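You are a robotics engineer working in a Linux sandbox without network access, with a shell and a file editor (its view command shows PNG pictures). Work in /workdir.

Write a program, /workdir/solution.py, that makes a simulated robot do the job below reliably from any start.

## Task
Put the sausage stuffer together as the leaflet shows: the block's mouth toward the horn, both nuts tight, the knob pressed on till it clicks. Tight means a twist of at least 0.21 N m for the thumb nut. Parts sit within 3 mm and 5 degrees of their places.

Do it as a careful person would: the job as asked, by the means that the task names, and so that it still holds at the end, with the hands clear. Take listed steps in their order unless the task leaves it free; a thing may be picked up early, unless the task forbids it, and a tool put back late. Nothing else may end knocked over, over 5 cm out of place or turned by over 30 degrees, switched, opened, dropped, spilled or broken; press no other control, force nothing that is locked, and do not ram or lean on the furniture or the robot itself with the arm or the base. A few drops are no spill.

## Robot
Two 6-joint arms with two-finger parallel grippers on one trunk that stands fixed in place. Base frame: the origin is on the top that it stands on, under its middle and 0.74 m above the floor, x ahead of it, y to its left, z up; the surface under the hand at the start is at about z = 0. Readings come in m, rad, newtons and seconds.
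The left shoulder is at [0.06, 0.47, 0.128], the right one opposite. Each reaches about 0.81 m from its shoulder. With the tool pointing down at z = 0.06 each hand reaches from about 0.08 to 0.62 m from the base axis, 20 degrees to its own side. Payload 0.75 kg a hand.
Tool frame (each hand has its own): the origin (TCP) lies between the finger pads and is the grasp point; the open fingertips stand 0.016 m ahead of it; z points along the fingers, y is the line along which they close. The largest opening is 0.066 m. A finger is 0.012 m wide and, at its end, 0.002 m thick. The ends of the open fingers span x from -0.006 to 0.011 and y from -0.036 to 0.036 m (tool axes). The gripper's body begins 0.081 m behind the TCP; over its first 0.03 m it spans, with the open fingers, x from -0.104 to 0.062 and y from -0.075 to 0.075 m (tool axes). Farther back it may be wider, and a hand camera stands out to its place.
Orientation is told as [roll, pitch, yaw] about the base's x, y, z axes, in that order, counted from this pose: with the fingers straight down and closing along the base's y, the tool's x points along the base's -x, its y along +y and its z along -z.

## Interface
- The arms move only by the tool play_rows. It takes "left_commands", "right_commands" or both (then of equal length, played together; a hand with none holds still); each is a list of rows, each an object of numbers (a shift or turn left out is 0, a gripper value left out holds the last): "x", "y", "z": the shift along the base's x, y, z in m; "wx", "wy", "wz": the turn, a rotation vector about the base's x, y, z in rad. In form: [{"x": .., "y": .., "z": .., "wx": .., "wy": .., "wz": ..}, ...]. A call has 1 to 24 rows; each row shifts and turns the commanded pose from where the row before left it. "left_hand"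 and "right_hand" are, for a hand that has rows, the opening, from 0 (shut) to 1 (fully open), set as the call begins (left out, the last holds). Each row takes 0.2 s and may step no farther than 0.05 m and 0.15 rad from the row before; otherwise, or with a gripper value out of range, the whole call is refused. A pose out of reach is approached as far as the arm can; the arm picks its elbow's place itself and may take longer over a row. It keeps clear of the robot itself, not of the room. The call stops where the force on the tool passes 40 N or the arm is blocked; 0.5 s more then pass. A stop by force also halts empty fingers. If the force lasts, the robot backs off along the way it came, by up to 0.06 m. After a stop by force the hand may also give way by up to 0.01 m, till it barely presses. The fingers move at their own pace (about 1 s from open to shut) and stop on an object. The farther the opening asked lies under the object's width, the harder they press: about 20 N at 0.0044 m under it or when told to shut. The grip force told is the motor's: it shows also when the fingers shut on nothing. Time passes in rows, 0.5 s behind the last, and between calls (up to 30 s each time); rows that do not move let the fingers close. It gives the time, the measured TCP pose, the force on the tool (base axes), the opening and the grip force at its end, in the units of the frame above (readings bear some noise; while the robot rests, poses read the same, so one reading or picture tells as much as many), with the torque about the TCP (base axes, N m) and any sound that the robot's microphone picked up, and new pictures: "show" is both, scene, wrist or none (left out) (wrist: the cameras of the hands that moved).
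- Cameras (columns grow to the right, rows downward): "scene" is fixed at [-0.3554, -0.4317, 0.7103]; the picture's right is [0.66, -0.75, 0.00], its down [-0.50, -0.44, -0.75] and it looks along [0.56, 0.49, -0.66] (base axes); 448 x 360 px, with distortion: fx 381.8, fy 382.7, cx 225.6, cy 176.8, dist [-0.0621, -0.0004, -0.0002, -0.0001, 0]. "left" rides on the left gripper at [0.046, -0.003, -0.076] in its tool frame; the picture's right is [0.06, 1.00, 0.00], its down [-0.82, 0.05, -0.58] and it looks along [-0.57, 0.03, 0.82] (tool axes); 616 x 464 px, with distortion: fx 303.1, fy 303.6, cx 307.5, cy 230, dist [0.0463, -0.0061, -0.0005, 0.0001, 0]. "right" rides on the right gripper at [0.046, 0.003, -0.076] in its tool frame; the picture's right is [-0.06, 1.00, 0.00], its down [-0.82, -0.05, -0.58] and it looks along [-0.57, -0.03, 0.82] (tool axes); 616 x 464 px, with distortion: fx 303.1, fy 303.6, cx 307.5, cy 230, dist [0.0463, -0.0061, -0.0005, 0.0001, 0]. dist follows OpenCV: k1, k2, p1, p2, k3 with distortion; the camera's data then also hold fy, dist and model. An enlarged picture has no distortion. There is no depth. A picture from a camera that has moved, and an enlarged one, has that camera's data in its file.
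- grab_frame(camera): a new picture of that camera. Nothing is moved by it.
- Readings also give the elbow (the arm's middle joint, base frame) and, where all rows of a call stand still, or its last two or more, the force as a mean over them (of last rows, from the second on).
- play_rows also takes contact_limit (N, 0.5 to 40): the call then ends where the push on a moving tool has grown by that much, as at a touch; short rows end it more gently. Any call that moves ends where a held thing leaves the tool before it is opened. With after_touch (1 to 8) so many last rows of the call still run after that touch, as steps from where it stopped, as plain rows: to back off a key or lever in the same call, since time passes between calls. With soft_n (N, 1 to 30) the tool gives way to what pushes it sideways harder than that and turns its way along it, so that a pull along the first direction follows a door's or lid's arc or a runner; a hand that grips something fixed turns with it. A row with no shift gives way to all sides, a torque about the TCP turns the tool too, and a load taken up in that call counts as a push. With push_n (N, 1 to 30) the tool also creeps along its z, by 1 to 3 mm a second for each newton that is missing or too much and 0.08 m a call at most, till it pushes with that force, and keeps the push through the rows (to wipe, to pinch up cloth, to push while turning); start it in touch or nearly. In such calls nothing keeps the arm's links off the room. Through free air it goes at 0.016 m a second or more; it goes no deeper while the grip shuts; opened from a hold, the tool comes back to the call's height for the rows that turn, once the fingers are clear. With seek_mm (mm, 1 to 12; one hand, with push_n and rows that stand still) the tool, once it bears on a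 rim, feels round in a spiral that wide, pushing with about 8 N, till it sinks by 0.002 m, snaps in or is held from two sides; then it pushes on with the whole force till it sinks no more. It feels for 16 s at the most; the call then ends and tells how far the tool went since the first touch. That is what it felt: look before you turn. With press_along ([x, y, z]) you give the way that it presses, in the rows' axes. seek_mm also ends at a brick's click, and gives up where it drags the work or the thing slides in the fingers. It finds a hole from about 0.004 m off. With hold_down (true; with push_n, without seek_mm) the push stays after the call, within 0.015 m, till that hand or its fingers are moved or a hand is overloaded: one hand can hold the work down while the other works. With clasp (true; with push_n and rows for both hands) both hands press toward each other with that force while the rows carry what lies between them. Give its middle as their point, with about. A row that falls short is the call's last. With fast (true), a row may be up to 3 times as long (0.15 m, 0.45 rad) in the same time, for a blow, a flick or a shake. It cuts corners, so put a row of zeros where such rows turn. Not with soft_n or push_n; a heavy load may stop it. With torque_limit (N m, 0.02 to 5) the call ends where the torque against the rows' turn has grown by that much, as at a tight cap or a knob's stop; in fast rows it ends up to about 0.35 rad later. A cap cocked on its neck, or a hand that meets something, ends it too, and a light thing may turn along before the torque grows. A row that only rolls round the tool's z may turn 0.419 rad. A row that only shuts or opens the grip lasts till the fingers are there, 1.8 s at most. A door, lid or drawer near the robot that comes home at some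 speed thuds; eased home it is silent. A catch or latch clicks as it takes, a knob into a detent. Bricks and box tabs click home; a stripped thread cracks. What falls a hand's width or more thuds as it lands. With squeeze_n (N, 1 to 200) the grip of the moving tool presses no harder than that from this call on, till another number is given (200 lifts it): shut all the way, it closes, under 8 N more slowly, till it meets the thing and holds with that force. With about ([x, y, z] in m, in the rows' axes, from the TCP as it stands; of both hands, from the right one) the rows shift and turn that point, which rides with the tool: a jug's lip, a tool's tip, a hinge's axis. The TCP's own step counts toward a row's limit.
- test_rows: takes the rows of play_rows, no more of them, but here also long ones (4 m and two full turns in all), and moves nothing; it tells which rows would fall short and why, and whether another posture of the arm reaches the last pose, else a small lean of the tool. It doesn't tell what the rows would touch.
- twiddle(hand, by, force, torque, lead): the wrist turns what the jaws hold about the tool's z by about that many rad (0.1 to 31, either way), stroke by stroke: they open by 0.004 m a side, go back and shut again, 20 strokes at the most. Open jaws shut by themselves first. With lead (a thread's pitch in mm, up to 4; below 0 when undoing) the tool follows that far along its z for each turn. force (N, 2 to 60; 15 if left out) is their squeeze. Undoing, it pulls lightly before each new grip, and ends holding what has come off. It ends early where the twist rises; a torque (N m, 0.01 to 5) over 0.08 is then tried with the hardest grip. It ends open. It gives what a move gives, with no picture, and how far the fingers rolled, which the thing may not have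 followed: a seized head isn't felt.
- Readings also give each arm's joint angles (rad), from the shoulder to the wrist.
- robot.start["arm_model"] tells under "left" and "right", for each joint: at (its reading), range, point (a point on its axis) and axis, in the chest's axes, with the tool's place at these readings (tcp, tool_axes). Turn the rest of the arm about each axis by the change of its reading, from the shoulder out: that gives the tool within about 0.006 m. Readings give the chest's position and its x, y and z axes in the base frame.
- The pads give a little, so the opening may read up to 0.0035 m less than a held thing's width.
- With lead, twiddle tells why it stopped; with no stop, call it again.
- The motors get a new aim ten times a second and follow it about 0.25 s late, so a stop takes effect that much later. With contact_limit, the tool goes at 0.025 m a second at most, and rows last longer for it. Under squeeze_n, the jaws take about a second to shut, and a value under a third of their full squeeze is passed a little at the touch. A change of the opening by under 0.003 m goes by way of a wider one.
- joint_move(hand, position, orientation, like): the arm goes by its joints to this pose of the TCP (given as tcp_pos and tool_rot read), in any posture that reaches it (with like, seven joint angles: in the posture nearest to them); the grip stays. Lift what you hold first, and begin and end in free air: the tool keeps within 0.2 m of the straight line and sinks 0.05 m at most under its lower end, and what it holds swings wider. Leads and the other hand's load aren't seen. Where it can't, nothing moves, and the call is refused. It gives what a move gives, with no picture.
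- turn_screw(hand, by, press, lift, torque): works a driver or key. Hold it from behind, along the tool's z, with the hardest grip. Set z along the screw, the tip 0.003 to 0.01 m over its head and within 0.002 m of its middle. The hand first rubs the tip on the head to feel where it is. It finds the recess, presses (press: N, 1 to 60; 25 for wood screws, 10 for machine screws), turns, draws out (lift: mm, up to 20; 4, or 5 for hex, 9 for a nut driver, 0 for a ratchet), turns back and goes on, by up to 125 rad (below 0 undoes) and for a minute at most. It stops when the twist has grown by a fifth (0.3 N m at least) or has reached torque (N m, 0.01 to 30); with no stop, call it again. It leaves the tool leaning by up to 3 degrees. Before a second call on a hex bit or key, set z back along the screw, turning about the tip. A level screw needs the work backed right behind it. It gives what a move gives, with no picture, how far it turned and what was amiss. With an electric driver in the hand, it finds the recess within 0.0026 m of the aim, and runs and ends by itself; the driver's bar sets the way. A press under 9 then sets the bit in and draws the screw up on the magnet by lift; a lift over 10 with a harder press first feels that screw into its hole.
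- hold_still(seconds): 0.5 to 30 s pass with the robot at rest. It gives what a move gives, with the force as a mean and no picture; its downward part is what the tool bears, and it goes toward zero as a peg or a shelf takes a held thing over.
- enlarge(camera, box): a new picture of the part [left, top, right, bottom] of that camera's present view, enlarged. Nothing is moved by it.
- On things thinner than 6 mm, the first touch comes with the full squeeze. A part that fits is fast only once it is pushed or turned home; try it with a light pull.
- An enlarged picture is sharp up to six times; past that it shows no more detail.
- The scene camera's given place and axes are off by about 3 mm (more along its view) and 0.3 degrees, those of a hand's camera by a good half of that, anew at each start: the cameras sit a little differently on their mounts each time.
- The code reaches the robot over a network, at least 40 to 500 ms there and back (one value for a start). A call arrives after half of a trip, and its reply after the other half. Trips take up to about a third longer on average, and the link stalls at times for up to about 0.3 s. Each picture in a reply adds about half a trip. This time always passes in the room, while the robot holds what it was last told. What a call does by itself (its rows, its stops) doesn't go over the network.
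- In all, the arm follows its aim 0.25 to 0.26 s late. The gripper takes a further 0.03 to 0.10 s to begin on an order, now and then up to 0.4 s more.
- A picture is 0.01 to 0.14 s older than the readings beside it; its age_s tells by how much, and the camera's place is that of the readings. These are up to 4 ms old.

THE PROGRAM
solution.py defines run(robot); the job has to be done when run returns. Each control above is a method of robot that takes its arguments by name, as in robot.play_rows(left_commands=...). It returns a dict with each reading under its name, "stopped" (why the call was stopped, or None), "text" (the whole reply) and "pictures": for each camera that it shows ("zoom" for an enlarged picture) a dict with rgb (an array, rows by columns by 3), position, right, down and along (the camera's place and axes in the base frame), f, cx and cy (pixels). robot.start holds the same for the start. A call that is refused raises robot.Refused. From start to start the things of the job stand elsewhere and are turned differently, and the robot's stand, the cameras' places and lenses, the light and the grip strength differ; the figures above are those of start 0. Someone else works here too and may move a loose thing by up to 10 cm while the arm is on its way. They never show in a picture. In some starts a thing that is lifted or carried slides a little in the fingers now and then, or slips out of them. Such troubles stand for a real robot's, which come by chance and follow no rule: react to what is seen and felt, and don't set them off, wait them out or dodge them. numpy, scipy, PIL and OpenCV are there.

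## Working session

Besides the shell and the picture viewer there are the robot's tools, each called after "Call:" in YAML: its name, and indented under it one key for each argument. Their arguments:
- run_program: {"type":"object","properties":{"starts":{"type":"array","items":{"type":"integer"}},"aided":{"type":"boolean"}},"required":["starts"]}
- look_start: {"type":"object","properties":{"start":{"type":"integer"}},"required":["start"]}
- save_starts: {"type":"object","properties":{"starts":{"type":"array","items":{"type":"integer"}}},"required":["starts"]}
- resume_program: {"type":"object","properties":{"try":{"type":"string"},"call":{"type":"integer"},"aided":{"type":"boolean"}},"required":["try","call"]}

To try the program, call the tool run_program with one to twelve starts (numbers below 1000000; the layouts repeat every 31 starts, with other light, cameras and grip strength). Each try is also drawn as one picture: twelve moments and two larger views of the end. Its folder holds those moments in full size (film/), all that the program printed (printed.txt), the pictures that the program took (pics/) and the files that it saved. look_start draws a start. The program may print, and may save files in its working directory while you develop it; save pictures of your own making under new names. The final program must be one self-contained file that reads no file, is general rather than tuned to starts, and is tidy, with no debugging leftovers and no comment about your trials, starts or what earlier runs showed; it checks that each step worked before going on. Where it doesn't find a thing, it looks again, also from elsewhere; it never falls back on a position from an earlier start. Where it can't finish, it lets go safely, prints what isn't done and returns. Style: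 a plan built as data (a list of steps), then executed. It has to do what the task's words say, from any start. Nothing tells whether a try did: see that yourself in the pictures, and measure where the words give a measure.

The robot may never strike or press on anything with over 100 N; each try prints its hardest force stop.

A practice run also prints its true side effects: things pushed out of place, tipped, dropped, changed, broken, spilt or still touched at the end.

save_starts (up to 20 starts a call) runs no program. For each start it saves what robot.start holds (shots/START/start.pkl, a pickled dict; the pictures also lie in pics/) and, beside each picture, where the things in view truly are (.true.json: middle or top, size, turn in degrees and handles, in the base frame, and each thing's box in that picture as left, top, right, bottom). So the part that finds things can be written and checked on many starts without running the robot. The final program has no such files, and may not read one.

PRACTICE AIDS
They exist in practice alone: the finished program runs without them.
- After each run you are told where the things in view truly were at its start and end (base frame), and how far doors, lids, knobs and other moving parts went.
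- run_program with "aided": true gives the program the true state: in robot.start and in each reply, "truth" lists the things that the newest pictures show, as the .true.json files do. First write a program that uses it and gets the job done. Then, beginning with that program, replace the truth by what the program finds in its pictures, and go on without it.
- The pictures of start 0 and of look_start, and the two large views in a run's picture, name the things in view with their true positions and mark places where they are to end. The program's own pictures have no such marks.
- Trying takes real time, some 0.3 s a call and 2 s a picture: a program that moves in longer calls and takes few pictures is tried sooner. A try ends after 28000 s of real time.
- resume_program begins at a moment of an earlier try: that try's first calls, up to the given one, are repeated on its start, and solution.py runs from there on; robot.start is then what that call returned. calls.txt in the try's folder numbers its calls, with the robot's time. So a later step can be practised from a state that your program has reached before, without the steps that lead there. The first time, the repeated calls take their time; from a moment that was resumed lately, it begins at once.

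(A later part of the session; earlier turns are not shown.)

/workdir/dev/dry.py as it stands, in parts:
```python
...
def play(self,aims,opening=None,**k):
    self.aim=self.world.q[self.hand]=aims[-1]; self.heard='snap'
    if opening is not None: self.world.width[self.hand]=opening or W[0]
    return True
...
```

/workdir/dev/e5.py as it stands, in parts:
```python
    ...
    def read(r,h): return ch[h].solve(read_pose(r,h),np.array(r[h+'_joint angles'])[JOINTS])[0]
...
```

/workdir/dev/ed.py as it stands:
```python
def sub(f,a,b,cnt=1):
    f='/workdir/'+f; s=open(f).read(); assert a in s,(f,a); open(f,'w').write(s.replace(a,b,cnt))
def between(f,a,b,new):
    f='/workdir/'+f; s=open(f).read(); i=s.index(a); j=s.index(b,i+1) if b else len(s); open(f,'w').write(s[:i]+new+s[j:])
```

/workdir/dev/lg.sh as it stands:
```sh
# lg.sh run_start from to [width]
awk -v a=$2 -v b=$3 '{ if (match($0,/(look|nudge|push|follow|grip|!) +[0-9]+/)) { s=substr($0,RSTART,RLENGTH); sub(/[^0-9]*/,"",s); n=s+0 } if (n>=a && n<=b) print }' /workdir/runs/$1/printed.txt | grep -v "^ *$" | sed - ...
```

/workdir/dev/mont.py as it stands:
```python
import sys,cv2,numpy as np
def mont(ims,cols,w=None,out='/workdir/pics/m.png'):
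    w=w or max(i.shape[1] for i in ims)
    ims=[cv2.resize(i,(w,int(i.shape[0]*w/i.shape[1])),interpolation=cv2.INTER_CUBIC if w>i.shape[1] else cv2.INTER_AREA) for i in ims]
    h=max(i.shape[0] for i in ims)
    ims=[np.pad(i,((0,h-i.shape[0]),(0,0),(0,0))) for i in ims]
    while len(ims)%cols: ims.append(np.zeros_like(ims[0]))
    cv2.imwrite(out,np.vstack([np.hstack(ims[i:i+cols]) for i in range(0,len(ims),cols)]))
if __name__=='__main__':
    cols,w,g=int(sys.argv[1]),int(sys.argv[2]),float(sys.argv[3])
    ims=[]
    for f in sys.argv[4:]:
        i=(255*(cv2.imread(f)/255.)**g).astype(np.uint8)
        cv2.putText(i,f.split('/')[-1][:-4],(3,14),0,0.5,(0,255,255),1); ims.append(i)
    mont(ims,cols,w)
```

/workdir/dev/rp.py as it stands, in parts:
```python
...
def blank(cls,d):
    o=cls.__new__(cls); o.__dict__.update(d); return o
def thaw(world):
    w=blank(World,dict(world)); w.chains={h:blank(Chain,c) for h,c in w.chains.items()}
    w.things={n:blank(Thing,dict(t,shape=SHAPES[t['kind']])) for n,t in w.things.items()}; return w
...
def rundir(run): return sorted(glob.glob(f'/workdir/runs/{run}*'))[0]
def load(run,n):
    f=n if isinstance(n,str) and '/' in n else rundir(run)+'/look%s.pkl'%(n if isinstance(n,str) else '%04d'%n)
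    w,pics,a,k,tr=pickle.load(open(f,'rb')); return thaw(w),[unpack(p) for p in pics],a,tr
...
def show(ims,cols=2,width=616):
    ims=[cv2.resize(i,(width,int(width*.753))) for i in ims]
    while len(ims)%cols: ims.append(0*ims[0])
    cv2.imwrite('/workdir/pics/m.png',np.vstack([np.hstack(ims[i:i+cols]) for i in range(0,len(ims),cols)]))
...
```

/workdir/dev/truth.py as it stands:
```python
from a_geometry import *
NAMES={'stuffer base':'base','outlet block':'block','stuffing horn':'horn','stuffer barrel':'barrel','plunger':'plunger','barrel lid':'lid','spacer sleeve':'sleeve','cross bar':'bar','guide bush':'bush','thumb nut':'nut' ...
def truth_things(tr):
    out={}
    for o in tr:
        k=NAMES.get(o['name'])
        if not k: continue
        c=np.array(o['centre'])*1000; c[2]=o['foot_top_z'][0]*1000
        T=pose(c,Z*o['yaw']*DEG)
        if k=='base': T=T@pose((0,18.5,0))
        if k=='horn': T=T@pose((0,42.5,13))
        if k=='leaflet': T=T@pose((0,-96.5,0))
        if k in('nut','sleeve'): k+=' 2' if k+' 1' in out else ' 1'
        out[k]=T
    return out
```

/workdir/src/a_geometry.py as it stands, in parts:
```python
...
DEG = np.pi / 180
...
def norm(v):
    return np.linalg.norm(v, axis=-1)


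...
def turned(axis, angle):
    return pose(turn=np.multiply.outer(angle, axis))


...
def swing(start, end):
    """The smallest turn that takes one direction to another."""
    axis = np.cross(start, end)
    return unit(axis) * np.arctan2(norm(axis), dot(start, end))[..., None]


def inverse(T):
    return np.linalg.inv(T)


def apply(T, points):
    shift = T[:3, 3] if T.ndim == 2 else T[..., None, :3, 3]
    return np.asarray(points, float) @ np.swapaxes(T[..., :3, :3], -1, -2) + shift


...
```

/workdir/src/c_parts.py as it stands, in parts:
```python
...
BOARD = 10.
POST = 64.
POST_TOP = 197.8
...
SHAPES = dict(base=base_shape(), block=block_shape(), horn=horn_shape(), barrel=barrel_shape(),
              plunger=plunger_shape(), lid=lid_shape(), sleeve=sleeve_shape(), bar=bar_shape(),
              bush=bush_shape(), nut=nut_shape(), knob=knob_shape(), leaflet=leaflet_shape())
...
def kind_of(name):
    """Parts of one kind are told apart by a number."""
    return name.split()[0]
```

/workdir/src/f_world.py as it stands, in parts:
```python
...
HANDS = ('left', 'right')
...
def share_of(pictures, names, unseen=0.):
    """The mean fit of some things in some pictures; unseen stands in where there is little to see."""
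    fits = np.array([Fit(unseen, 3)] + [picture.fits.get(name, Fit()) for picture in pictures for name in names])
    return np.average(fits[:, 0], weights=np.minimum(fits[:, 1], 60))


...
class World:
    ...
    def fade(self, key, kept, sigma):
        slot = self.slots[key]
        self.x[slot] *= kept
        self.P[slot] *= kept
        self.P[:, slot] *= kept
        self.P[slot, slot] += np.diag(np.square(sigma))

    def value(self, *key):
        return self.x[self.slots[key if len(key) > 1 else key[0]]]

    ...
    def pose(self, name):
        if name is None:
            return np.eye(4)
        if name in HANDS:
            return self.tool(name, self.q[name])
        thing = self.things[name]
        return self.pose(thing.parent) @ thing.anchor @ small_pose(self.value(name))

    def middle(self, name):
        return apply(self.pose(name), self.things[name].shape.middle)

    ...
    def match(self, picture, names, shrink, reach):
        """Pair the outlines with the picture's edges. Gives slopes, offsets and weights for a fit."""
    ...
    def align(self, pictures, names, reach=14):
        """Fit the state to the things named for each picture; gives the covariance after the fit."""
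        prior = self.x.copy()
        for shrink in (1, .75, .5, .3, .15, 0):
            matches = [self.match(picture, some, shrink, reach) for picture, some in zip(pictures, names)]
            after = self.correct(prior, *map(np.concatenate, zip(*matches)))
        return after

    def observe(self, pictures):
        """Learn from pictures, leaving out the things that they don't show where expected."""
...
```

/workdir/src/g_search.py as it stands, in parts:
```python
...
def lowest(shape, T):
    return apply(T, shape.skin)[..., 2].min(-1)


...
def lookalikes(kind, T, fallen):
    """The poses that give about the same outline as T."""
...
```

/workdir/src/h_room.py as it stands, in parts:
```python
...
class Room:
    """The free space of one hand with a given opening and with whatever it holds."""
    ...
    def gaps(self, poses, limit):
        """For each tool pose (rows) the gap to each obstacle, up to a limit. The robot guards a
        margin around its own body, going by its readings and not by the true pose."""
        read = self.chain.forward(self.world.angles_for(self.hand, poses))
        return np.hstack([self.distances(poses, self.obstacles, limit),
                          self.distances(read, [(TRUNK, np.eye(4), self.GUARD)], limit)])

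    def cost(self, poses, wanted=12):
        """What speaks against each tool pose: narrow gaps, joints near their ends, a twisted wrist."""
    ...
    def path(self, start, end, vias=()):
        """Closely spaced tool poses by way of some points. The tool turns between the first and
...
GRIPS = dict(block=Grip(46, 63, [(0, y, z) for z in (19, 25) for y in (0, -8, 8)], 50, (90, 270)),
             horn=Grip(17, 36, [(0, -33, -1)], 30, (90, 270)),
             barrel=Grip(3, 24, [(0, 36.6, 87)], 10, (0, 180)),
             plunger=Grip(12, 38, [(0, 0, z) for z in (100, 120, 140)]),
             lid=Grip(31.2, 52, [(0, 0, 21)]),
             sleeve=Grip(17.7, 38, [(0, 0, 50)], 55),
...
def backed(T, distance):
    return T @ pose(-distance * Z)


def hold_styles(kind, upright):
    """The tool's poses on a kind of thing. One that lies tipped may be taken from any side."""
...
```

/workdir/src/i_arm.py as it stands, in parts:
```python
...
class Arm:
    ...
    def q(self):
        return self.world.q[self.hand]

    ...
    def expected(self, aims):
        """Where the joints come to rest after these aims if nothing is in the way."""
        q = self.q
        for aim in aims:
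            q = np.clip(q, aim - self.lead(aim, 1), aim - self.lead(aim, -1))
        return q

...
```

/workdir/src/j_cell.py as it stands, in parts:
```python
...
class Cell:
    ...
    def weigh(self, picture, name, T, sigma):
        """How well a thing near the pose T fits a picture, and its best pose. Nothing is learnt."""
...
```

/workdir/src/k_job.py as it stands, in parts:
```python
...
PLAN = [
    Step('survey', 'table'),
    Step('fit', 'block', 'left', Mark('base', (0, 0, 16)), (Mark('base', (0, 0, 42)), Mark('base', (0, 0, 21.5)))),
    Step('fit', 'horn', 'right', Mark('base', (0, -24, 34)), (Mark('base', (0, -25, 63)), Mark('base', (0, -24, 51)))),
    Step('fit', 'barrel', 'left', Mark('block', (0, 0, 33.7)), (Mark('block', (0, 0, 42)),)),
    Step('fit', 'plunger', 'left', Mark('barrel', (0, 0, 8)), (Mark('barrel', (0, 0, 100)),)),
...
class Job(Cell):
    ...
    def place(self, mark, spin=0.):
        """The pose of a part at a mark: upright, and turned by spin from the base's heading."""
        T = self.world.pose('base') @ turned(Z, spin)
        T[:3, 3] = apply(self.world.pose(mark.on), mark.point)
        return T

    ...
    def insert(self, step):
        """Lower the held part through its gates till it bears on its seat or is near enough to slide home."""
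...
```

```bash
cd /workdir; cat > dev/why.py <<'E'
import sys; sys.path.insert(0,'/workdir/dev')
from rp import *
import re
def cases(pat):
    for d in sorted(glob.glob('/workdir/runs/%s*'%pat)):
        n=None; done=set()
        for l in open(d+'/printed.txt'):
            m=re.match(r' +look (\d+)',l); n=int(m[1]) if m else n
            m=re.search(r'no room to handle the (.*)',l)
            if m and m[1] not in done: done.add(m[1]); yield d[14:],n,m[1]
def why(run,n,name,hands=HANDS):
    w,p,a,tr=load(run,n); job=blank(Job,dict(world=w)); step=[s for s in PLAN if s.name==name][0]; T=w.pose(name); th=w.things[name]
    w.floor=np.clip(lowest(th.shape,T),0,BOARD); print(run,name,w.middle(name),T[:3,2],'floor %.1f'%w.floor)
    for hand in hands:
        spins=np.arange(0,359*DEG,th.shape.period or 15*DEG); tools=turned(Z,spins)@hold_styles(th.kind,T[2,2]>.9)[:,None]
        room=Room(w,hand,GRIPS[th.kind].opening); taken=T@tools; c=room.cost(taken)+room.cost(backed(taken,40))
        names=list(w.things)+['trunk','table']+['o']*5+['guard']
        if not np.isfinite(c.min()): print('  ',hand,'inf'); continue
        i,j=np.unravel_index(c.argmin(),c.shape); g=room.gaps(taken[i,j][None],12)[0]
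        print('  ',hand,'best %.0f'%c.min(),'z',taken[i,j][:3,2],{a:round(float(b),1) for a,b in zip(names,g) if b<8},'by style',[int(min(x,999)) for x in c.min(1) if x<1e5][:30])
if __name__=='__main__':
    for c in cases(sys.argv[1]): why(*c)
E
python3 dev/why.py 024; bash dev/lg.sh 024_start16 108 124 150
```

```text
024_start0 sleeve 1 [260.0 -212.3 19.0] [-1.0 0.2 -0.0] floor 10.0
   left best 1182 z [0.5 -0.5 -0.7] {'sleeve 2': -6.9, 'nut 2': 5.2, 'table': -7.5} by style [999, 999, 999, 999, 999, 999, 999, 999, 999, 999, 999, 999, 999, 999, 999, 999]
   right best 77 z [-0.5 0.1 -0.9] {'table': 1.1} by style [128, 77, 80, 76, 77, 176, 218, 219, 246, 283, 452, 977, 999, 999, 999, 999, 999, 999, 465, 288, 324, 288, 260, 223, 255, 157, 77, 80, 157, 999]
024_start0 sleeve 2 [243.8 -109.2 15.0] [0.3 0.9 -0.2] floor 0.0
   left best 373 z [-0.4 -0.3 -0.9] {'leaflet': -1.6, 'table': -1.7} by style [850, 999, 999, 999, 455, 971, 999, 999, 999, 999, 999, 999, 999, 999, 999, 999, 924, 372, 999, 919, 848, 913]
   right best 22 z [0.0 0.1 -1.0] {'table': 3.8} by style [224, 226, 43, 31, 21, 42, 216, 455, 970, 999, 999, 375, 179, 153, 29, 35, 44, 194, 624]
024_start0 nut 2 [255.9 -91.0 8.5] [1.0 -0.0 0.2] floor 0.0
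   left best 953 z [0.7 -0.0 -0.7] {'base': -4.4, 'sleeve 2': -5.2, 'table': 0.2} by style [999, 999, 999, 999, 999, 999, 999, 999, 999, 999, 999, 999, 999, 999, 999, 999, 999, 999, 999, 999, 999, 999, 999, 999, 999, 999, 999, 999, 999, 999]
   right best 402 z [0.0 0.0 -1.0] {'base': 5.4, 'sleeve 2': -4.8, 'table': 1.7} by style [999, 999, 999, 999, 999, 703, 491, 433, 582, 999, 999, 999, 999, 999, 999, 999, 999, 999, 999, 999, 638, 428, 448, 476, 531, 820, 878, 870, 999, 999]
024_start16 horn [125.9 -29.8 17.2] [-0.3 0.0 1.0] floor 0.0
   left best 9740 z [0.4 -0.0 -0.9] {'base': 3.5, 'trunk': 2.2, 'o': -7.2, 'guard': -6.6} by style [999, 999, 999, 999, 999, 999, 999, 999, 999, 999, 999, 999, 999, 999, 999, 999, 999, 999, 999, 999, 999, 999, 999, 999, 999, 999]
   right best 224 z [0.2 -0.0 -1.0] {'base': -0.1} by style [999, 999, 999, 999, 999, 663, 234, 223, 241, 359, 303, 397, 588, 526, 485, 384, 391, 882, 999, 999, 999, 999, 999, 999, 999, 999]
024_start19 sleeve 2 [285.8 -58.1 9.9] [-0.1 1.0 -0.0] floor 1.0
   left best 826 z [-0.3 -0.0 -1.0] {'base': 1.8, 'leaflet': -7.4, 'table': -3.0} by style [999, 826, 999, 999, 999, 999, 999, 999, 999, 999, 999, 999, 999, 999, 999, 999, 999, 999, 833, 999]
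   right best 151 z [-0.0 0.3 -0.9] {'base': 1.0, 'table': 1.3} by style [382, 377, 233, 158, 468, 456, 825, 999, 999, 999, 999, 999, 999, 999, 999, 834, 170, 151, 153, 251, 523, 999]
024_start19 bar [131.4 -164.0 21.3] [-0.0 0.1 1.0] floor 5.2
   left best 259 z [0.0 -0.3 -1.0] {'nut 2': -3.4} by style [406, 370, 405, 417, 379, 343, 401, 432, 390, 387, 429, 402, 363, 329, 296, 264, 258, 284, 318, 353, 388, 429]
   right best 204 z [0.0 0.1 -1.0] {'nut 2': -2.2} by style [256, 253, 251, 228, 211, 242, 276, 264, 261, 258, 233, 223, 231, 422, 408, 680, 255, 252, 250, 248, 245, 242, 236, 229, 221, 203, 210, 217, 222, 229]
look 108 rls base 76/141,22/379,93/305 block 94/49,43/61,86/116 horn 7/67,14/154,13/158
route right 27 gap -86.7 to [141.3 10.4 267.7]
follow 109 err [-0.3 -2.2 4.0 -0.1 -0.6 0.4] w 66.1
look 111 r base 71/274 block 74/47
route right 35 gap 22.0 to [118.2 -104.6 248.8]
follow 113 err [1.0 1.4 0.5 0.3 -0.3 -0.1] w 66.1
look 114 r base 82/181 block 19/24 horn 71/198[-0.3 -0.8 1.3 0.0 -0.7 -0.3]
identify True horn [-0.2 0.0 1.0 166.4 -30.7 22.5]
look 115 s base 69/112 block 87/23 horn 45/24[-0.1 -0.5 1.2 0.0 -0.4 -0.2]
route left 2 gap 22.0 to [249.3 200.2 269.3]
follow 116 err [0.5 -0.8 -0.1 -0.2 0.4 0.1] w 66.1
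look 117 l base 42/224 block 54/32 sleeve 1 16/17 sleeve 2 19/27 bar 40/30 nut 1 30/17 knob 30/16 horn 22/43
route right 40 gap 2.6 to [130.0 -27.8 64.7]
follow 118 err [3.0 5.7 16.5 2.5 -1.4 -1.3] w 36.0
seek horn 0.83 [0.3 -2.6 3.7 0.2 -2.0 -1.3]
look 120 r base 86/288 horn 91/128
! 121 play_rows ['stopped in row 4 (right hand): the force on the tool passed its limit at 51 N (the readings are from after the stop); the commanded 
fit horn: the right hand was stopped on its way
grip 123 36.0 36.0 0.0
follow 124 err [-0.3 -0.6 -1.5 -0.5 0.3 0.1] w 36.0
```

```bash
cd /workdir; rm -f pics/m.png; ls runs/024_start16/film | tr '\n' ' '; grep "! 121" runs/024_start16/printed.txt; cat > /tmp/a.py <<'E'
import sys; sys.path.insert(0,'/workdir/dev')
from rp import *
L=pickle.load(open(rundir('024_start16')+'/log.pkl','rb'))
for n,name,k,r in L[112:124]:
    if 'time' in r: print(n,r['time'],1000*np.array(r['right_tcp_pos']),r['right_contact_force'],r['right_torque'])
w,p,a,tr=load('024_start16',120); w.floor=0; room=Room(w,'right',36); T=w.pose('right'); print(T[:3].round(2).tolist())
names=list(w.things)+['trunk','table']+['o']*5+['guard']
for d in (0,-10,-20,-30,-40): print({a:round(float(b),1) for a,b in zip(names,room.gaps(backed(T,d)[None],30)[0]) if b<25})
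for s in (1,-1): print('post top in tool',apply(inverse(T)@w.pose('base'),[s*POST,0,POST_TOP]))
E
python3 /tmp/a.py; python3 dev/mont.py 2 616 1 runs/024_start16/ov0120r.jpg runs/024_start16/ov0125s.jpg runs/024_start16/ov0117l.jpg runs/024_start16/ov0114r.jpg
```

```text
00_0s.png 01_33s.png 02_85s.png 03_126s.png 04_182s.png 05_232s.png 06_332s.png 07_442s.png 08_504s.png 09_585s.png 10_698s.png 11_790s.png       ! 121 play_rows ['stopped in row 4 (right hand): the force on the tool passed its limit at 51 N (the readings are from after the stop); the commanded pose is now the measured one'] 
113 198.3 [113.9 -89.3 248.3] [1.3, 11.6, 5.5] [-0.28, -0.11, -0.01]
116 201.4 [113.9 -89.6 248.3] [0.0, 10.2, 4.3] [-0.21, -0.06, -0.01]
118 208.2 [126.4 -9.4 79.9] [-1.7, -0.1, 21.6] [0.28, -1.31, -0.45]
121 210.8 [130.6 -2.0 78.5] [-0.4, 3.7, 0.9] [0.28, -0.39, -0.01]
122 211.7 [130.4 -2.1 78.6] [-0.6, 2.5, 1.3] [0.27, -0.29, 0.02]
123 212.7 [130.3 -2.1 78.6] [-0.9, 2.3, 0.4] [0.21, -0.22, 0.03]
124 214.2 [123.8 -4.3 106.2] [0.1, 1.9, -6.4] [0.26, -0.11, 0.04]
[[-0.98, 0.1, 0.18, 133.22], [0.11, 0.99, 0.02, -22.14], [-0.17, 0.04, -0.98, 81.48]]
{'base': 3.4}
{'base': 3.5, 'horn': 22.9}
{'base': 3.4, 'block': 24.5, 'horn': 16.1}
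{'base': 3.7, 'block': 22.7, 'horn': 7.3, 'guard': 23.7}
{'base': 3.0, 'block': 18.8, 'horn': -0.1, 'table': 24.2, 'guard': 18.2}
post top in tool [-76.7 10.8 -104.6]
post top in tool [-74.7 138.7 -100.1]
```

View /workdir/pics/m.png

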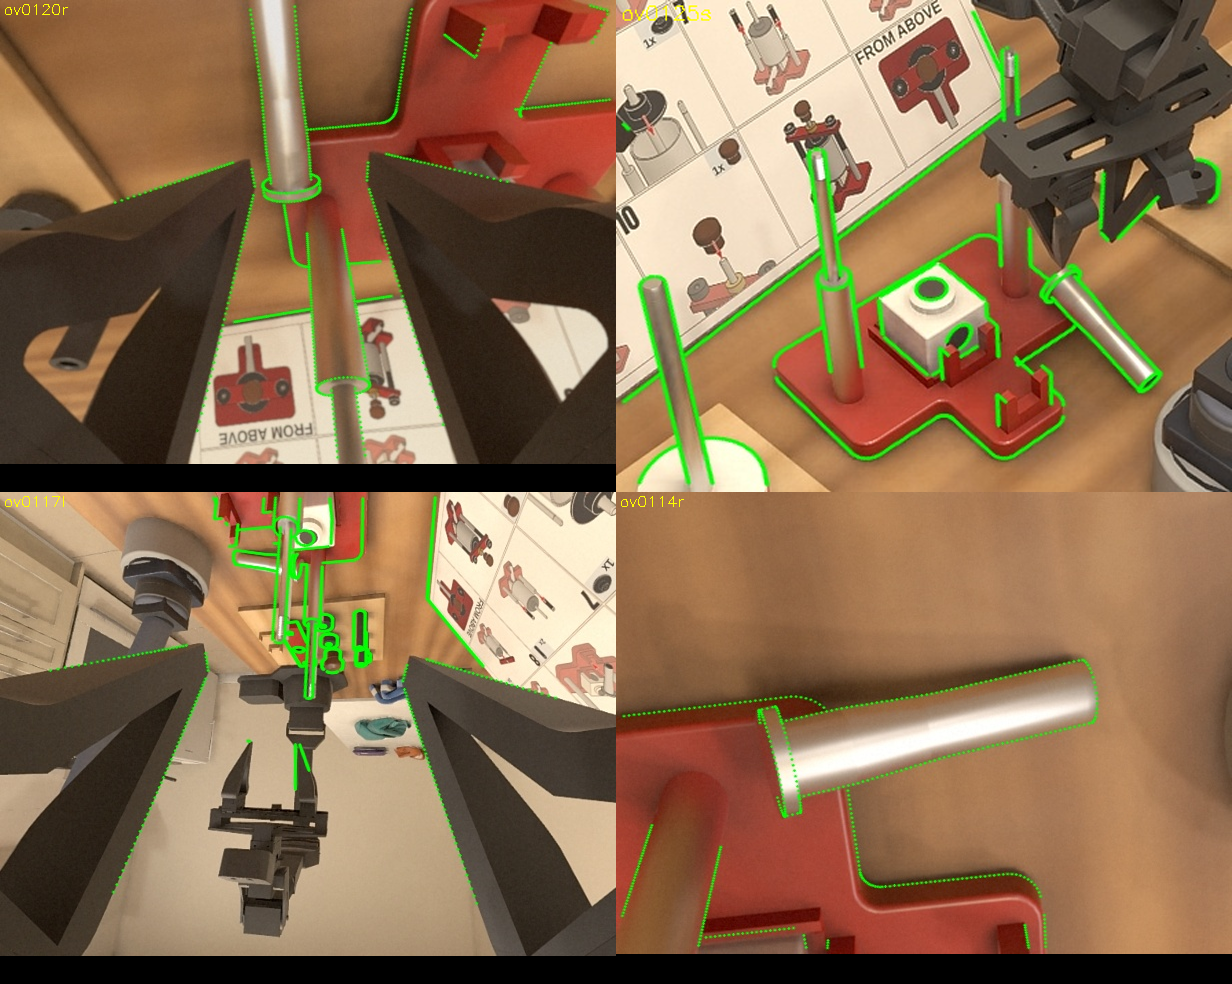

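```bash
cd /workdir; grep -n -E "DROP sleeve 2|not in its place|no longer" runs/024_start16/printed.txt | head -3;  bash dev/lg.sh 024_start16 385 470 130 | grep -v -E "^(nudge|route|follow)" | head -64; sed -n '/^class Shape/,$p' src/b_shape.py | grep -n -A12 -E "def __init__|def skin|def pin|def distance"; grep -n -B1 -A8 "def surface\|def skin" src/b_shape.py | head -40
```

```text
450:DROP sleeve 2 368 14/37 [262.9 -134.8 250.1]
508:fit sleeve 2: the sleeve 2 is not in its place
534:fit sleeve 2: the stuffer is no longer where it was
look 385 s base 68/91 block 93/6 barrel 51/30 plunger 62/12 knob 27/15 horn 22/25 lid 66/21 sleeve 1 91/11
look 387 l base 36/145 block 13/0 barrel 14/68 plunger 8/35 bush 48/17 knob 42/16 horn 31/16 lid 14/46 sleeve 1 2/9
seek sleeve 2 0.96 [-3.9 2.9 -1.5 0.2 -0.5 -1.3]
look 390 r knob 32/93
seek sleeve 2 0.99 [-0.2 -0.2 0.1 -0.0 -0.0 -0.1]
look 392 r knob 36/67
grip 393 0 16.400000000000002 32.8
seek sleeve 2 1.0 [-0.3 -0.3 0.6 -0.6 -0.2 0.2]
look 395 r nut 1 45/32 knob 30/67 sleeve 2 99/59[-0.0 0.1 0.7 -0.3 -0.0 0.2]
grasp tilt -80 [0.0 9.3 54.7] goal 4 right tries 2
look 396 s base 85/291 block 94/19 barrel 71/95 plunger 73/38 lid 80/67 sleeve 1 96/35
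seek sleeve 2 0.73 [2.5 -2.0 -2.0 -1.1 -1.4 0.0]
look 400 rls base -,44/106,85/74 barrel -,11/79,78/61 plunger -,11/48,93/71 bush -,34/55,- nut 1 -,24/15,- knob -,37/38,- horn -,1
push  406 z 247.3 err [1.8 -0.5 -0.4] F [-5.4 -9.7 1.4] w 15.7
lowered, left -0.4
push  407 z 240.0 err [0.9 -0.1 1.6] F [1.2 0.1 4.0] w 15.7
push  408 z 235.6 err [1.7 -0.1 4.7] F [1.2 -0.5 7.2] w 15.7
push  409 z 227.9 err [0.7 -0.4 1.3] F [2.0 -0.2 3.6] w 15.7
push  410 z 218.7 err [0.8 -0.2 -0.2] F [2.2 0.4 2.8] w 15.7
push  411 z 210.0 err [0.7 -0.2 0.3] F [1.5 -0.5 3.9] w 15.7
push  412 z 205.4 err [0.9 -0.3 0.5] F [0.7 -0.5 4.8] w 15.7
lowered, left 0.6
grip 414 29.7 29.7 0.1
seek sleeve 2 0.77 [1.5 -1.1 -1.6 -0.7 0.1 -0.0]
look 418 rls base 55/44,32/215,83/138 block -,6/1,81/26 barrel -,15/170,83/131 plunger 80/34,10/25,90/24 horn -,20/42,- lid 44/14,
seek sleeve 2 0.82 [-0.0 -0.2 -0.6 -0.4 0.1 -0.0]
look 421 rls base 57/46,30/218,87/138 block -,0/1,84/26 barrel -,14/170,82/129 plunger 78/35,8/26,93/23 horn -,32/43,- lid 60/10,1
fit sleeve 2: the sleeve 2 is not in its place
grip 423 29.7 29.7 0.1
look 425 s base 83/256 block 92/19 barrel 63/97 plunger 80/38 lid 78/68 sleeve 1 97/35 sleeve 2 94/34
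look 426 s base 68/80 block 93/5 barrel 53/30 plunger 57/12 knob 32/15 horn 22/25 lid 65/21 sleeve 1 92/11 sleeve 2 89/10
look 428 l base 31/96 block 11/0 barrel 13/68 plunger 36/36 horn 32/16 lid 18/45 sleeve 1 5/9 sleeve 2 84/48
seek sleeve 2 0.77 [-3.3 2.7 1.3 1.5 1.4 -0.0]
look 432 r base 70/68 barrel 58/45 plunger 91/71 lid 77/107 sleeve 2 72/29
seek sleeve 2 0.68 [0.6 -0.6 1.1 -0.6 -0.3 0.0]
look 434 r base 74/57 barrel 80/75 plunger 97/25 lid 87/132 sleeve 2 80/37
grip 436 0 15.7 32.8
seek sleeve 2 0.71 [-0.6 -1.7 2.1 -1.2 1.0 0.0]
look 438 r base 91/5 barrel 61/9 plunger 88/50 lid 64/72 sleeve 2 62/37
grasp tilt 25 [6.0 3.5 57.8] goal 1 right tries 3
look 439 s base 84/248 block 91/19 barrel 65/96 plunger 89/7 lid 70/47 sleeve 1 97/33 sleeve 2 67/35[0.5 0.8 -0.0 0.7 -0.5 -0.0]
seek sleeve 2 0.36 [-0.6 1.8 -2.7 1.4 4.0 0.0]
look 443 rls base 59/22,22/106,38/70 barrel 15/9,5/77,6/59 plunger 10/38,23/76,13/71 bar 33/21,2/0,- bush -,29/54,- knob -,39/38,-
fit sleeve 2: the stuffer is no longer where it was
look 446 s base 20/292 block 9/19 barrel 9/96 plunger 25/38 horn 7/80 lid 13/68 sleeve 1 81/35 sleeve 2 20/40
seek base 0.66 [-9.6 3.2 -0.0 -0.0 -0.0 5.3]
look 447 s base 82/275[0.1 0.5 -0.0 -0.0 -0.0 0.9] block 88/19[0.1 0.5 -0.0 -0.0 0.0 0.9] barrel 59/96[0.2 0.5 -0.0 -0.0 -0.0 0.9]
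look 448 s base 82/271 block 90/19 barrel 58/95 plunger 37/38 horn 9/80 lid 34/68 sleeve 1 97/30 sleeve 2 18/40
look 450 l base 30/152 block 1/1 barrel 15/62 plunger 9/18 bush 44/23 lid 18/46 sleeve 1 15/15 sleeve 2 34/48
seek sleeve 2 0.38 [-1.3 6.0 -4.9 8.2 0.9 0.0]
look 454 rls base 78/21,34/114,74/66 barrel 24/2,6/66,40/62 plunger 85/36,16/87,89/73 bush -,36/55,- nut 1 71/9,32/24,- knob -,40/
seek sleeve 2 0.53 [1.8 12.9 -2.8 12.9 -0.1 0.0]
look 457 rls base 80/21,27/114,76/72 barrel 0/2,10/58,5/25 plunger 23/38,19/87,88/73 bush -,34/55,- nut 1 72/9,33/24,- knob -,31/3
fit sleeve 2: the stuffer is no longer where it was
look 460 s base 83/269 block 91/19 barrel 59/95 plunger 33/38 horn 9/80 lid 34/68 sleeve 1 96/31 sleeve 2 14/41
look 461 s base 84/269 block 91/19 barrel 60/95 plunger 33/38 horn 10/80 lid 34/68 sleeve 1 96/31 sleeve 2 11/41
look 463 l base 29/152 block 1/1 barrel 15/64 plunger 11/35 bush 40/23 lid 18/46 sleeve 1 30/15 sleeve 2 19/45
seek sleeve 2 0.37 [1.4 10.9 -3.4 8.9 -0.4 0.1]
look 467 rls base 75/21,48/116,76/72 barrel 14/4,8/66,39/60 plunger 33/37,13/87,89/72 bush -,34/55,- nut 1 56/10,32/24,- knob -,33
seek sleeve 2 0.49 [1.7 13.2 -2.6 13.7 0.2 0.1]
look 470 rls base 73/21,50/112,76/75 barrel 20/3,10/64,38/61 plunger 80/36,12/87,89/73 bush -,31/55,- nut 1 54/9,31/24,- knob -,30
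seek sleeve 2 0.63 [2.6 13.6 -2.6 15.8 -3.8 0.1]
6:    def __init__(self, period=0., grain=7):
7-        """The shape looks the same after a turn by period about z; with 0 it is round."""
8-        self.samples = np.zeros((0, 16))
9-        self.bodies, self.grain = [], grain
10-        self.period, self.spindle = period, None if period else Z
11-
12-    @functools.cached_property
13-    def middle(self):
14-        return (self.samples[:, :3].min(0) + self.samples[:, :3].max(0)) / 2
15-
16-    @functools.cached_property
17:    def skin(self):
18-        return np.vstack([body.surface(self.grain) for body in self.bodies])
19-
20-    def edge(self, points, tangent, first, second, length, tone, rounding=0., crease=False):
21-        rows = np.zeros((len(points), 16))
22-        for i, column in enumerate((points, tangent, first, second)):
23-            rows[:, 3 * i:3 * i + 3] = column
24-        rows[:, 12], rows[:, 13], rows[:, 14], rows[:, 15] = rounding, length, tone, crease
25-        self.samples = np.vstack([self.samples, rows])
26-
27-    def fractions(self, length):
28-        count = int(length / self.SPACING) + 1
29-        return (np.arange(count) + .5) / count, length / count
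--
59:    def pin(self, radius, low, high, bevel, at=(0, 0)):
60-        """A steel rod with a bevelled tip."""
61-        self.flanks(at, (radius, low), (radius, high - bevel), ANY)
62-        self.ring(at, radius, high - bevel, (1, 1), (1, 0), ANY)
63-        self.ring(at, radius - bevel, high, (0, 1), (1, 1), ANY)
64-        self.bodies.append(Cylinder(at, radius, low, high - bevel))
65-
66-    def hole(self, radius, z, tone=LIGHT, at=(0, 0), up=1):
67-        self.ring(at, radius, z, (0, up), (-1, 0), tone, crease=True)
68-
69-    def brick(self, x, y, z, tone, rounding=0., crease=False, foot=True):
70-        """An axis-parallel box between the given bounds."""
71-        bounds = np.array([x, y, z], float) + [rounding, -rounding]
--
114:    def distance(self, points):
115-        return np.min([body.distance(points) for body in self.bodies], axis=0)
47-
48:    def surface(self, spacing):
49-        rings = [(self.radius, z) for z in spaced(self.low, self.high, spacing)]
50-        rings += [(r, z) for r in spaced(self.bore, self.radius, spacing)[:-1] for z in (self.low, self.high)]
51-        return np.vstack([circle(r, z, int(2 * np.pi * r / spacing) + 3) for r, z in rings]) + [*self.at, 0]
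52-
53-
54-class Hull:
55-    """Convex hull of some corner points."""
56-
--
71-
72:    def surface(self, spacing):
73-        points, inner = [], []
74-        for face in self.corners[ConvexHull(self.corners).simplices]:
75-            count = int(norm(face - np.roll(face, 1, 0)).max() / spacing) + 1
76-            mix = np.array([(a, b, count - a - b) for a in range(count + 1) for b in range(count + 1 - a)])
77-            points.append(mix @ face / count)
78-            inner.append(np.count_nonzero(mix, axis=1))
79-        points = np.vstack(points)[np.argsort(np.concatenate(inner))]
80-        return points[np.unique(points // (.8 * spacing), axis=0, return_index=True)[1]]
--
102-    @functools.cached_property
103:    def skin(self):
104-        return np.vstack([body.surface(self.grain) for body in self.bodies])
105-
106-    def edge(self, points, tangent, first, second, length, tone, rounding=0., crease=False):
107-        rows = np.zeros((len(points), 16))
108-        for i, column in enumerate((points, tangent, first, second)):
109-            rows[:, 3 * i:3 * i + 3] = column
110-        rows[:, 12], rows[:, 13], rows[:, 14], rows[:, 15] = rounding, length, tone, crease
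111-        self.samples = np.vstack([self.samples, rows])
```

```bash
cd /workdir; cat > /tmp/a.py <<'E'
import sys; sys.path.insert(0,'/workdir/dev')
from rp import *
import re
np.set_printoptions(formatter={'float':lambda v:'%.1f'%v})
for d in sum((sorted(glob.glob('/workdir/runs/%s*'%r)) for r in sys.argv[1:]),[]):
    ns=[(int(m[1]),m[2],int(m[3])) for m in re.finditer(r'look (\d+) ([lr]) base (\d+)/\d\d\d',open(d+'/printed.txt').read()) if int(m[1])>40]
    print(d[14:],' '.join('%s%d'%x[1:] for x in ns[:26]))
    for n,h,s in [x for x in ns if x[2]<55][:3]:
        out='     %d %s'%(n,h)
        for k in (0,3,6):
            w,p,a,tr=load(d[14:],n); w.fade((h,'play'),1,k*np.array(w.ARM_ERRORS['play'])); w.observe(p); out+=' | %d'%(100*share_of(p,list(w.things)))
        print(out,w.value(h,'play')*1e3,'q',w.q[h])
E
python3 /tmp/a.py 024 022 > /tmp/o1 & python3 /tmp/a.py 020 > /tmp/o2; wait; cat /tmp/o1 /tmp/o2
```

```text
024_start0 r69 l73 r74 l78 r78 l86 l84 l88 r79 l85 l81 l71 l73 r78 l70 r79 l71 l71 l70 r76 l70 r78 l70 l70 r68 l71
024_start16 r80 l78 l74 l40 r71 r82 l42 r86 l38 r76 l41 r77 r78 l82 r80 l84 l84 l81 l38 l39 r66 r67 l36 l30 l29 l38
020_start1 r88 l77 l77 l82 r88 r71 l78 r80 r87 r82 r90 r91 r85
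020_start11 r87 l76 r89 l77 r89 r76 r69 r73 r77
020_start14 r56 l70 l72 l80 l85 r77 l82 r66 r66 r68 r71 r73 r74
020_start8 r79 l85 l80 l82 l84 r81 l76 r70 r73 r73 r82 r79 r75
020_start9 r58 l78 r62 l78 r76 r75 r81 l73 l70Traceback (most recent call last):
  File "/tmp/a.py", line 11, in <module>
    w,p,a,tr=load(d[14:],n); w.fade((h,'play'),1,k*np.array(w.ARM_ERRORS['play'])); w.observe(p); out+=' | %d'%(100*share_of(p,list(w.things)))
                             ~~~~~~^^^^^^^^^^^^^^^^^^^^^^^^^^^^^^^^^^^^^^^^^^^^^^^
  File "/workdir/src/f_world.py", line 98, in fade
    slot = self.slots[key]
           ~~~~~~~~~~^^^^^
KeyError: ('l', 'play')
```

```bash
cd /workdir; sed -i "s/w,p,a,tr=load(d\[14:\],n); /w,p,a,tr=load(d[14:],n); h=p[0].camera; /; s/in (0,3,6)/in (0,3,6,12)/" /tmp/a.py; python3 /tmp/a.py 024_start1 022 2>&1 | cut -c1-150
```

```text
024_start16 r80 l78 l74 l40 r71 r82 l42 r86 l38 r76 l41 r77 r78 l82 r80 l84 l84 l81 l38 l39 r66 r67 l36 l30 l29 l38
     85 l | 34 | 77 | 78 | 78 [4.0 -3.4 0.8 4.4 3.1 2.3] q [0.6 -0.3 1.9 0.7 1.3 -1.4]
     117 l | 33 | 73 | 75 | 76 [6.5 -3.7 -0.7 -1.4 3.1 6.4] q [0.6 -0.3 1.9 0.7 1.3 -1.4]
     128 l | 31 | 74 | 76 | 76 [6.2 -3.0 -0.2 -1.1 2.9 6.0] q [0.6 -0.3 1.9 0.7 1.3 -1.4]
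024_start19 r84 l79 r85 l83 l84 r86 l89 l84 l78 l80 r68 r73 r72 l80 r77 l80 r79 l82 l80 r76 r78 l78 r78 l78 l77
022_start16 r25 l78 l75 l23 r19 l87 l79 l72 l78 l78 l77 l80
     43 r | 20 | 19 | 19 | 18 [-0.0 -0.0 0.0 0.0 0.0 0.0] q [1.9 -0.1 1.7 -0.7 1.2 1.3]
     77 l | 59 | 72 | 72 | 72 [3.9 -3.6 -1.5 1.1 3.4 -0.9] q [0.6 -0.3 1.9 0.7 1.3 -1.5]
     112 r | 20 | 20 | 24 | 27 [0.4 -4.3 0.1 -6.8 4.9 -8.2] q [1.9 -0.1 1.7 -0.7 1.2 1.3]
022_start17 r77 l67 l63 l77 r80 l72 l72 r66 r68 r80 r82 r86
022_start18 r66 l74 l69 l77 r78 l76 r87 r91 r74 r77 r81 r73
022_start19 r36 l72 r38 l77 l79 l77 r76 r79
     43 r | 30 | 33 | 32 | 31 [-1.8 0.5 -1.0 6.2 2.3 1.2] q [0.7 -0.1 1.7 0.7 1.3 -1.3]
     116 r | 29 | 35 | 34 | 34 [-0.7 -1.0 0.8 6.1 1.4 4.7] q [0.7 -0.1 1.7 0.7 1.3 -1.3]
022_start3 r82 l78 r80 l77 l84 l78 r78 r75 r75 l75 r86 r86 r82 r81 r81
022_start4 r80 l68 l75 l70 l81 r79 l72 r80 r81
```

```bash
cd /workdir; cat > /tmp/e.py <<'E'
import sys; sys.path.insert(0,'/workdir/dev')
from ed import *
between('src/f_world.py','    def observe(','        shown = [[name','''    def observe(self, pictures):
        """Learn from pictures, leaving out the things that they don't show where expected. A hand
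        whose whole picture fits poorly is allowed more play."""
        prior = self.x.copy()
        names = [name for name in self.things if name != 'leaflet']
        after = self.align(pictures, [names] * len(pictures))
        for picture in pictures:
            if picture.camera in HANDS and share_of([picture], names, unseen=1) < .45:
                self.x = prior.copy()
                self.fade((picture.camera, 'play'), 1, 4 * np.array(self.ARM_ERRORS['play']))
                after = self.align(pictures, [names] * len(pictures))
''')
E
python3 /tmp/e.py; cat > /tmp/a.py <<'E'
import sys; sys.path.insert(0,'/workdir/dev')
from rp import *
import collections
def err(w,step):
    job=blank(Job,dict(world=w)); T=inverse(job.place(step.seat))@w.pose(step.name); sh=SHAPES[kind_of(step.name)]; ax=Z if sh.spindle is None else sh.spindle
    return T[:3,3], norm(swing(ax,T[:3,:3]@ax))/DEG
for n in (400,418,421):
    w,p,a,tr=load('024_start16',n); e=err(w,PLAN[7]); w.observe(p); print(n,e,err(w,PLAN[7]),[round(share_of([x],list(w.things)),2) for x in p])
E=collections.defaultdict(list)
for d in sum((sorted(glob.glob('/workdir/runs/%s*'%r)) for r in ('020','022','024')),[]):
    for i,step in enumerate(PLAN):
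        f=d+'/cp%02d.pkl'%i
        if step.seat and os.path.exists(f):
            w=thaw(pickle.load(open(f,'rb'))[3])
            if step.name in w.things:
                t,a=err(w,step)
                if norm(t)<8: E[step.action+step.name].append([norm([*t[:2],max(t[2],0)]),a])
for k,v in E.items(): print(k,len(v),np.median(v,0),np.sort(v,0)[-3:].T.ravel())
E
python3 /tmp/a.py;  bash dev/lg.sh 024_start0 660 740 120 | grep -E "identify|grasp|lowered|grip|seek|fit"
```

```text
400 (array([2.1, 1.3, 98.8]), np.float64(1.8668187448907412)) (array([2.0, 0.4, 99.5]), np.float64(1.3339966966553916)) [np.float64(0.86), np.float64(0.3), np.float64(0.82)]
418 (array([1.3, 2.0, -1.6]), np.float64(0.6557694397903169)) (array([0.7, 2.0, -1.2]), np.float64(0.5859140886402403)) [np.float64(0.62), np.float64(0.41), np.float64(0.84)]
421 (array([1.4, 2.9, -2.0]), np.float64(0.8793200401039465)) (array([1.0, 2.5, -1.6]), np.float64(0.5590216590831908)) [np.float64(0.6), np.float64(0.36), np.float64(0.85)]
fitblock 14 [0.5 0.2] [0.7 0.9 2.0 0.4 0.4 1.8]
fithorn 13 [0.8 0.3] [0.9 1.0 1.1 0.6 0.8 0.8]
fitbarrel 14 [0.7 0.2] [1.0 1.0 1.1 0.3 0.4 0.5]
fitplunger 14 [0.9 0.1] [1.3 2.2 2.3 0.2 0.2 0.5]
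fitlid 14 [1.0 0.3] [1.2 1.3 1.5 0.5 0.6 0.7]
fitsleeve 1 13 [0.6 0.2] [0.7 0.8 1.0 0.6 0.7 1.1]
fitsleeve 2 10 [0.6 0.2] [0.6 0.7 0.9 0.2 0.3 0.3]
fitbar 11 [0.8 0.2] [1.0 1.0 1.2 0.2 0.2 0.4]
fitbush 11 [1.2 0.8] [1.2 1.3 1.7 0.9 0.9 1.4]
fitnut 1 10 [0.2 0.4] [0.3 0.3 0.4 0.5 0.7 0.8]
tightennut 1 11 [0.4 0.5] [0.5 0.5 0.9 0.5 0.7 3.8]
fitnut 2 10 [0.3 0.3] [0.3 0.3 0.4 0.3 0.4 0.4]
tightennut 2 10 [0.6 0.4] [0.7 0.9 1.0 0.5 0.6 0.6]
pressknob 11 [0.3 0.9] [0.5 1.4 1.8 1.0 1.1 1.1]
grip 661 43.4 43.7 0.0
seek nut 2 0.12 [0.0 0.0 0.0 0.0 0.0 0.0]
seek nut 2 0.05 [0.0 0.0 0.0 0.0 0.0 0.0]
identify True nut 2 [-0.1 0.0 1.0 321.6 -224.3 -4.2]
seek nut 2 0.83 [1.5 -0.4 2.1 -1.5 -1.8 -0.1]
seek nut 2 0.66 [0.0 -0.1 0.4 -0.4 0.1 -0.1]
grip 685 0 29.9 19.7
seek nut 2 0.77 [0.3 -2.0 1.9 -4.1 1.7 -0.6]
grasp tilt -20 [0.5 -0.3 23.4] goal 0 right tries 2
seek nut 2 0.81 [2.3 3.0 -3.0 4.4 -4.6 0.2]
lowered, left -15.4
lowered, left -8.9
grip 699 43.4 43.7 0.1
seek nut 2 0.42 [-1.0 -2.2 -2.4 -1.5 -0.4 0.0]
seek nut 2 0.54 [-0.4 -2.5 -4.1 -0.5 -2.2 0.0]
fit nut 2: the nut 2 is not in its place
grip 708 43.7 43.7 0.1
seek nut 2 0.14 [0.0 0.0 0.0 0.0 0.0 0.0]
seek nut 2 0.06 [0.0 0.0 0.0 0.0 0.0 0.0]
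identify False nut 2 [-0.4 0.9 0.0 187.8 -47.9 20.6]
identify False nut 2 [0.4 0.9 0.0 179.2 -49.2 20.6]
identify False nut 2 [1.0 -0.0 0.0 201.5 -174.4 20.6]
identify False nut 2 [-0.7 0.7 0.0 252.8 -74.0 20.6]
identify False nut 2 [-1.0 0.0 0.0 255.7 -74.9 20.6]
identify False nut 2 [-1.0 0.2 0.0 254.7 -92.9 20.6]
identify False nut 2 [1.0 0.2 0.0 253.9 -60.9 20.6]
identify False nut 2 [0.4 0.9 0.0 256.1 -62.5 20.6]
identify False nut 2 [-0.3 -0.9 0.0 265.2 -42.8 20.6]
identify False nut 2 [-0.2 1.0 0.0 209.0 -39.1 20.6]
identify False nut 2 [-0.8 0.6 0.0 217.2 -34.6 20.6]
identify False nut 2 [0.1 -1.0 0.0 -47.7 422.5 20.6]
identify False nut 2 [-0.3 1.0 0.0 -42.2 403.8 20.6]
identify False nut 2 [0.0 0.0 1.0 -104.0 421.4 4.7]
```

```bash
cd /workdir; ls runs/024_start0 | grep -E "look06[6-8].s" | tr '\n' ' '; cat > /tmp/a.py <<'E'
import sys; sys.path.insert(0,'/workdir/dev')
from rp import *
ims=[]
for f in sorted(glob.glob(rundir('024_start0')+'/look06[6-8]?s.pkl')):
    w,p,a,tr=load('',f)
    if a[-1] is None or not isinstance(a[-1],str): continue
    c=blank(Cell,dict(world=w)); name,T,sigma=a[:3]
    for G in lookalikes('nut',T,True):
        fit,U=c.weigh(p[0],name,G,sigma); print(f[-9:],'%.2f %d'%fit,U[:3,2],U[:3,3],'low %.1f'%lowest(SHAPES['nut'],U))
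    ims.append((255*(p[0].rgb[:,:,::-1]/255)**.6).astype(np.uint8))
show(ims[:6],3,400)
E
rm -f pics/m.png; python3 /tmp/a.py
```

```text
look0665s.pkl look0668s.pkl look0671s.pkl look0673s.pkl look0675s.pkl look0681s.pkl look0683s.pkl look0687s.pkl 0671s.pkl 0.64 110 [-0.1 -0.0 1.0] [321.5 -221.7 -2.0] low -2.4
0671s.pkl 0.57 169 [0.0 -0.0 -1.0] [320.1 -220.9 21.7] low 3.3
0673s.pkl 0.79 105 [-0.1 -0.0 1.0] [321.1 -223.3 -3.5] low -3.7
0673s.pkl 0.70 166 [0.0 0.0 -1.0] [319.8 -224.5 19.8] low 1.2
0675s.pkl 0.76 109 [-0.1 0.1 1.0] [321.8 -224.3 -4.2] low -4.8
0675s.pkl 0.64 162 [-0.0 0.0 -1.0] [321.4 -224.4 20.8] low 2.6
```

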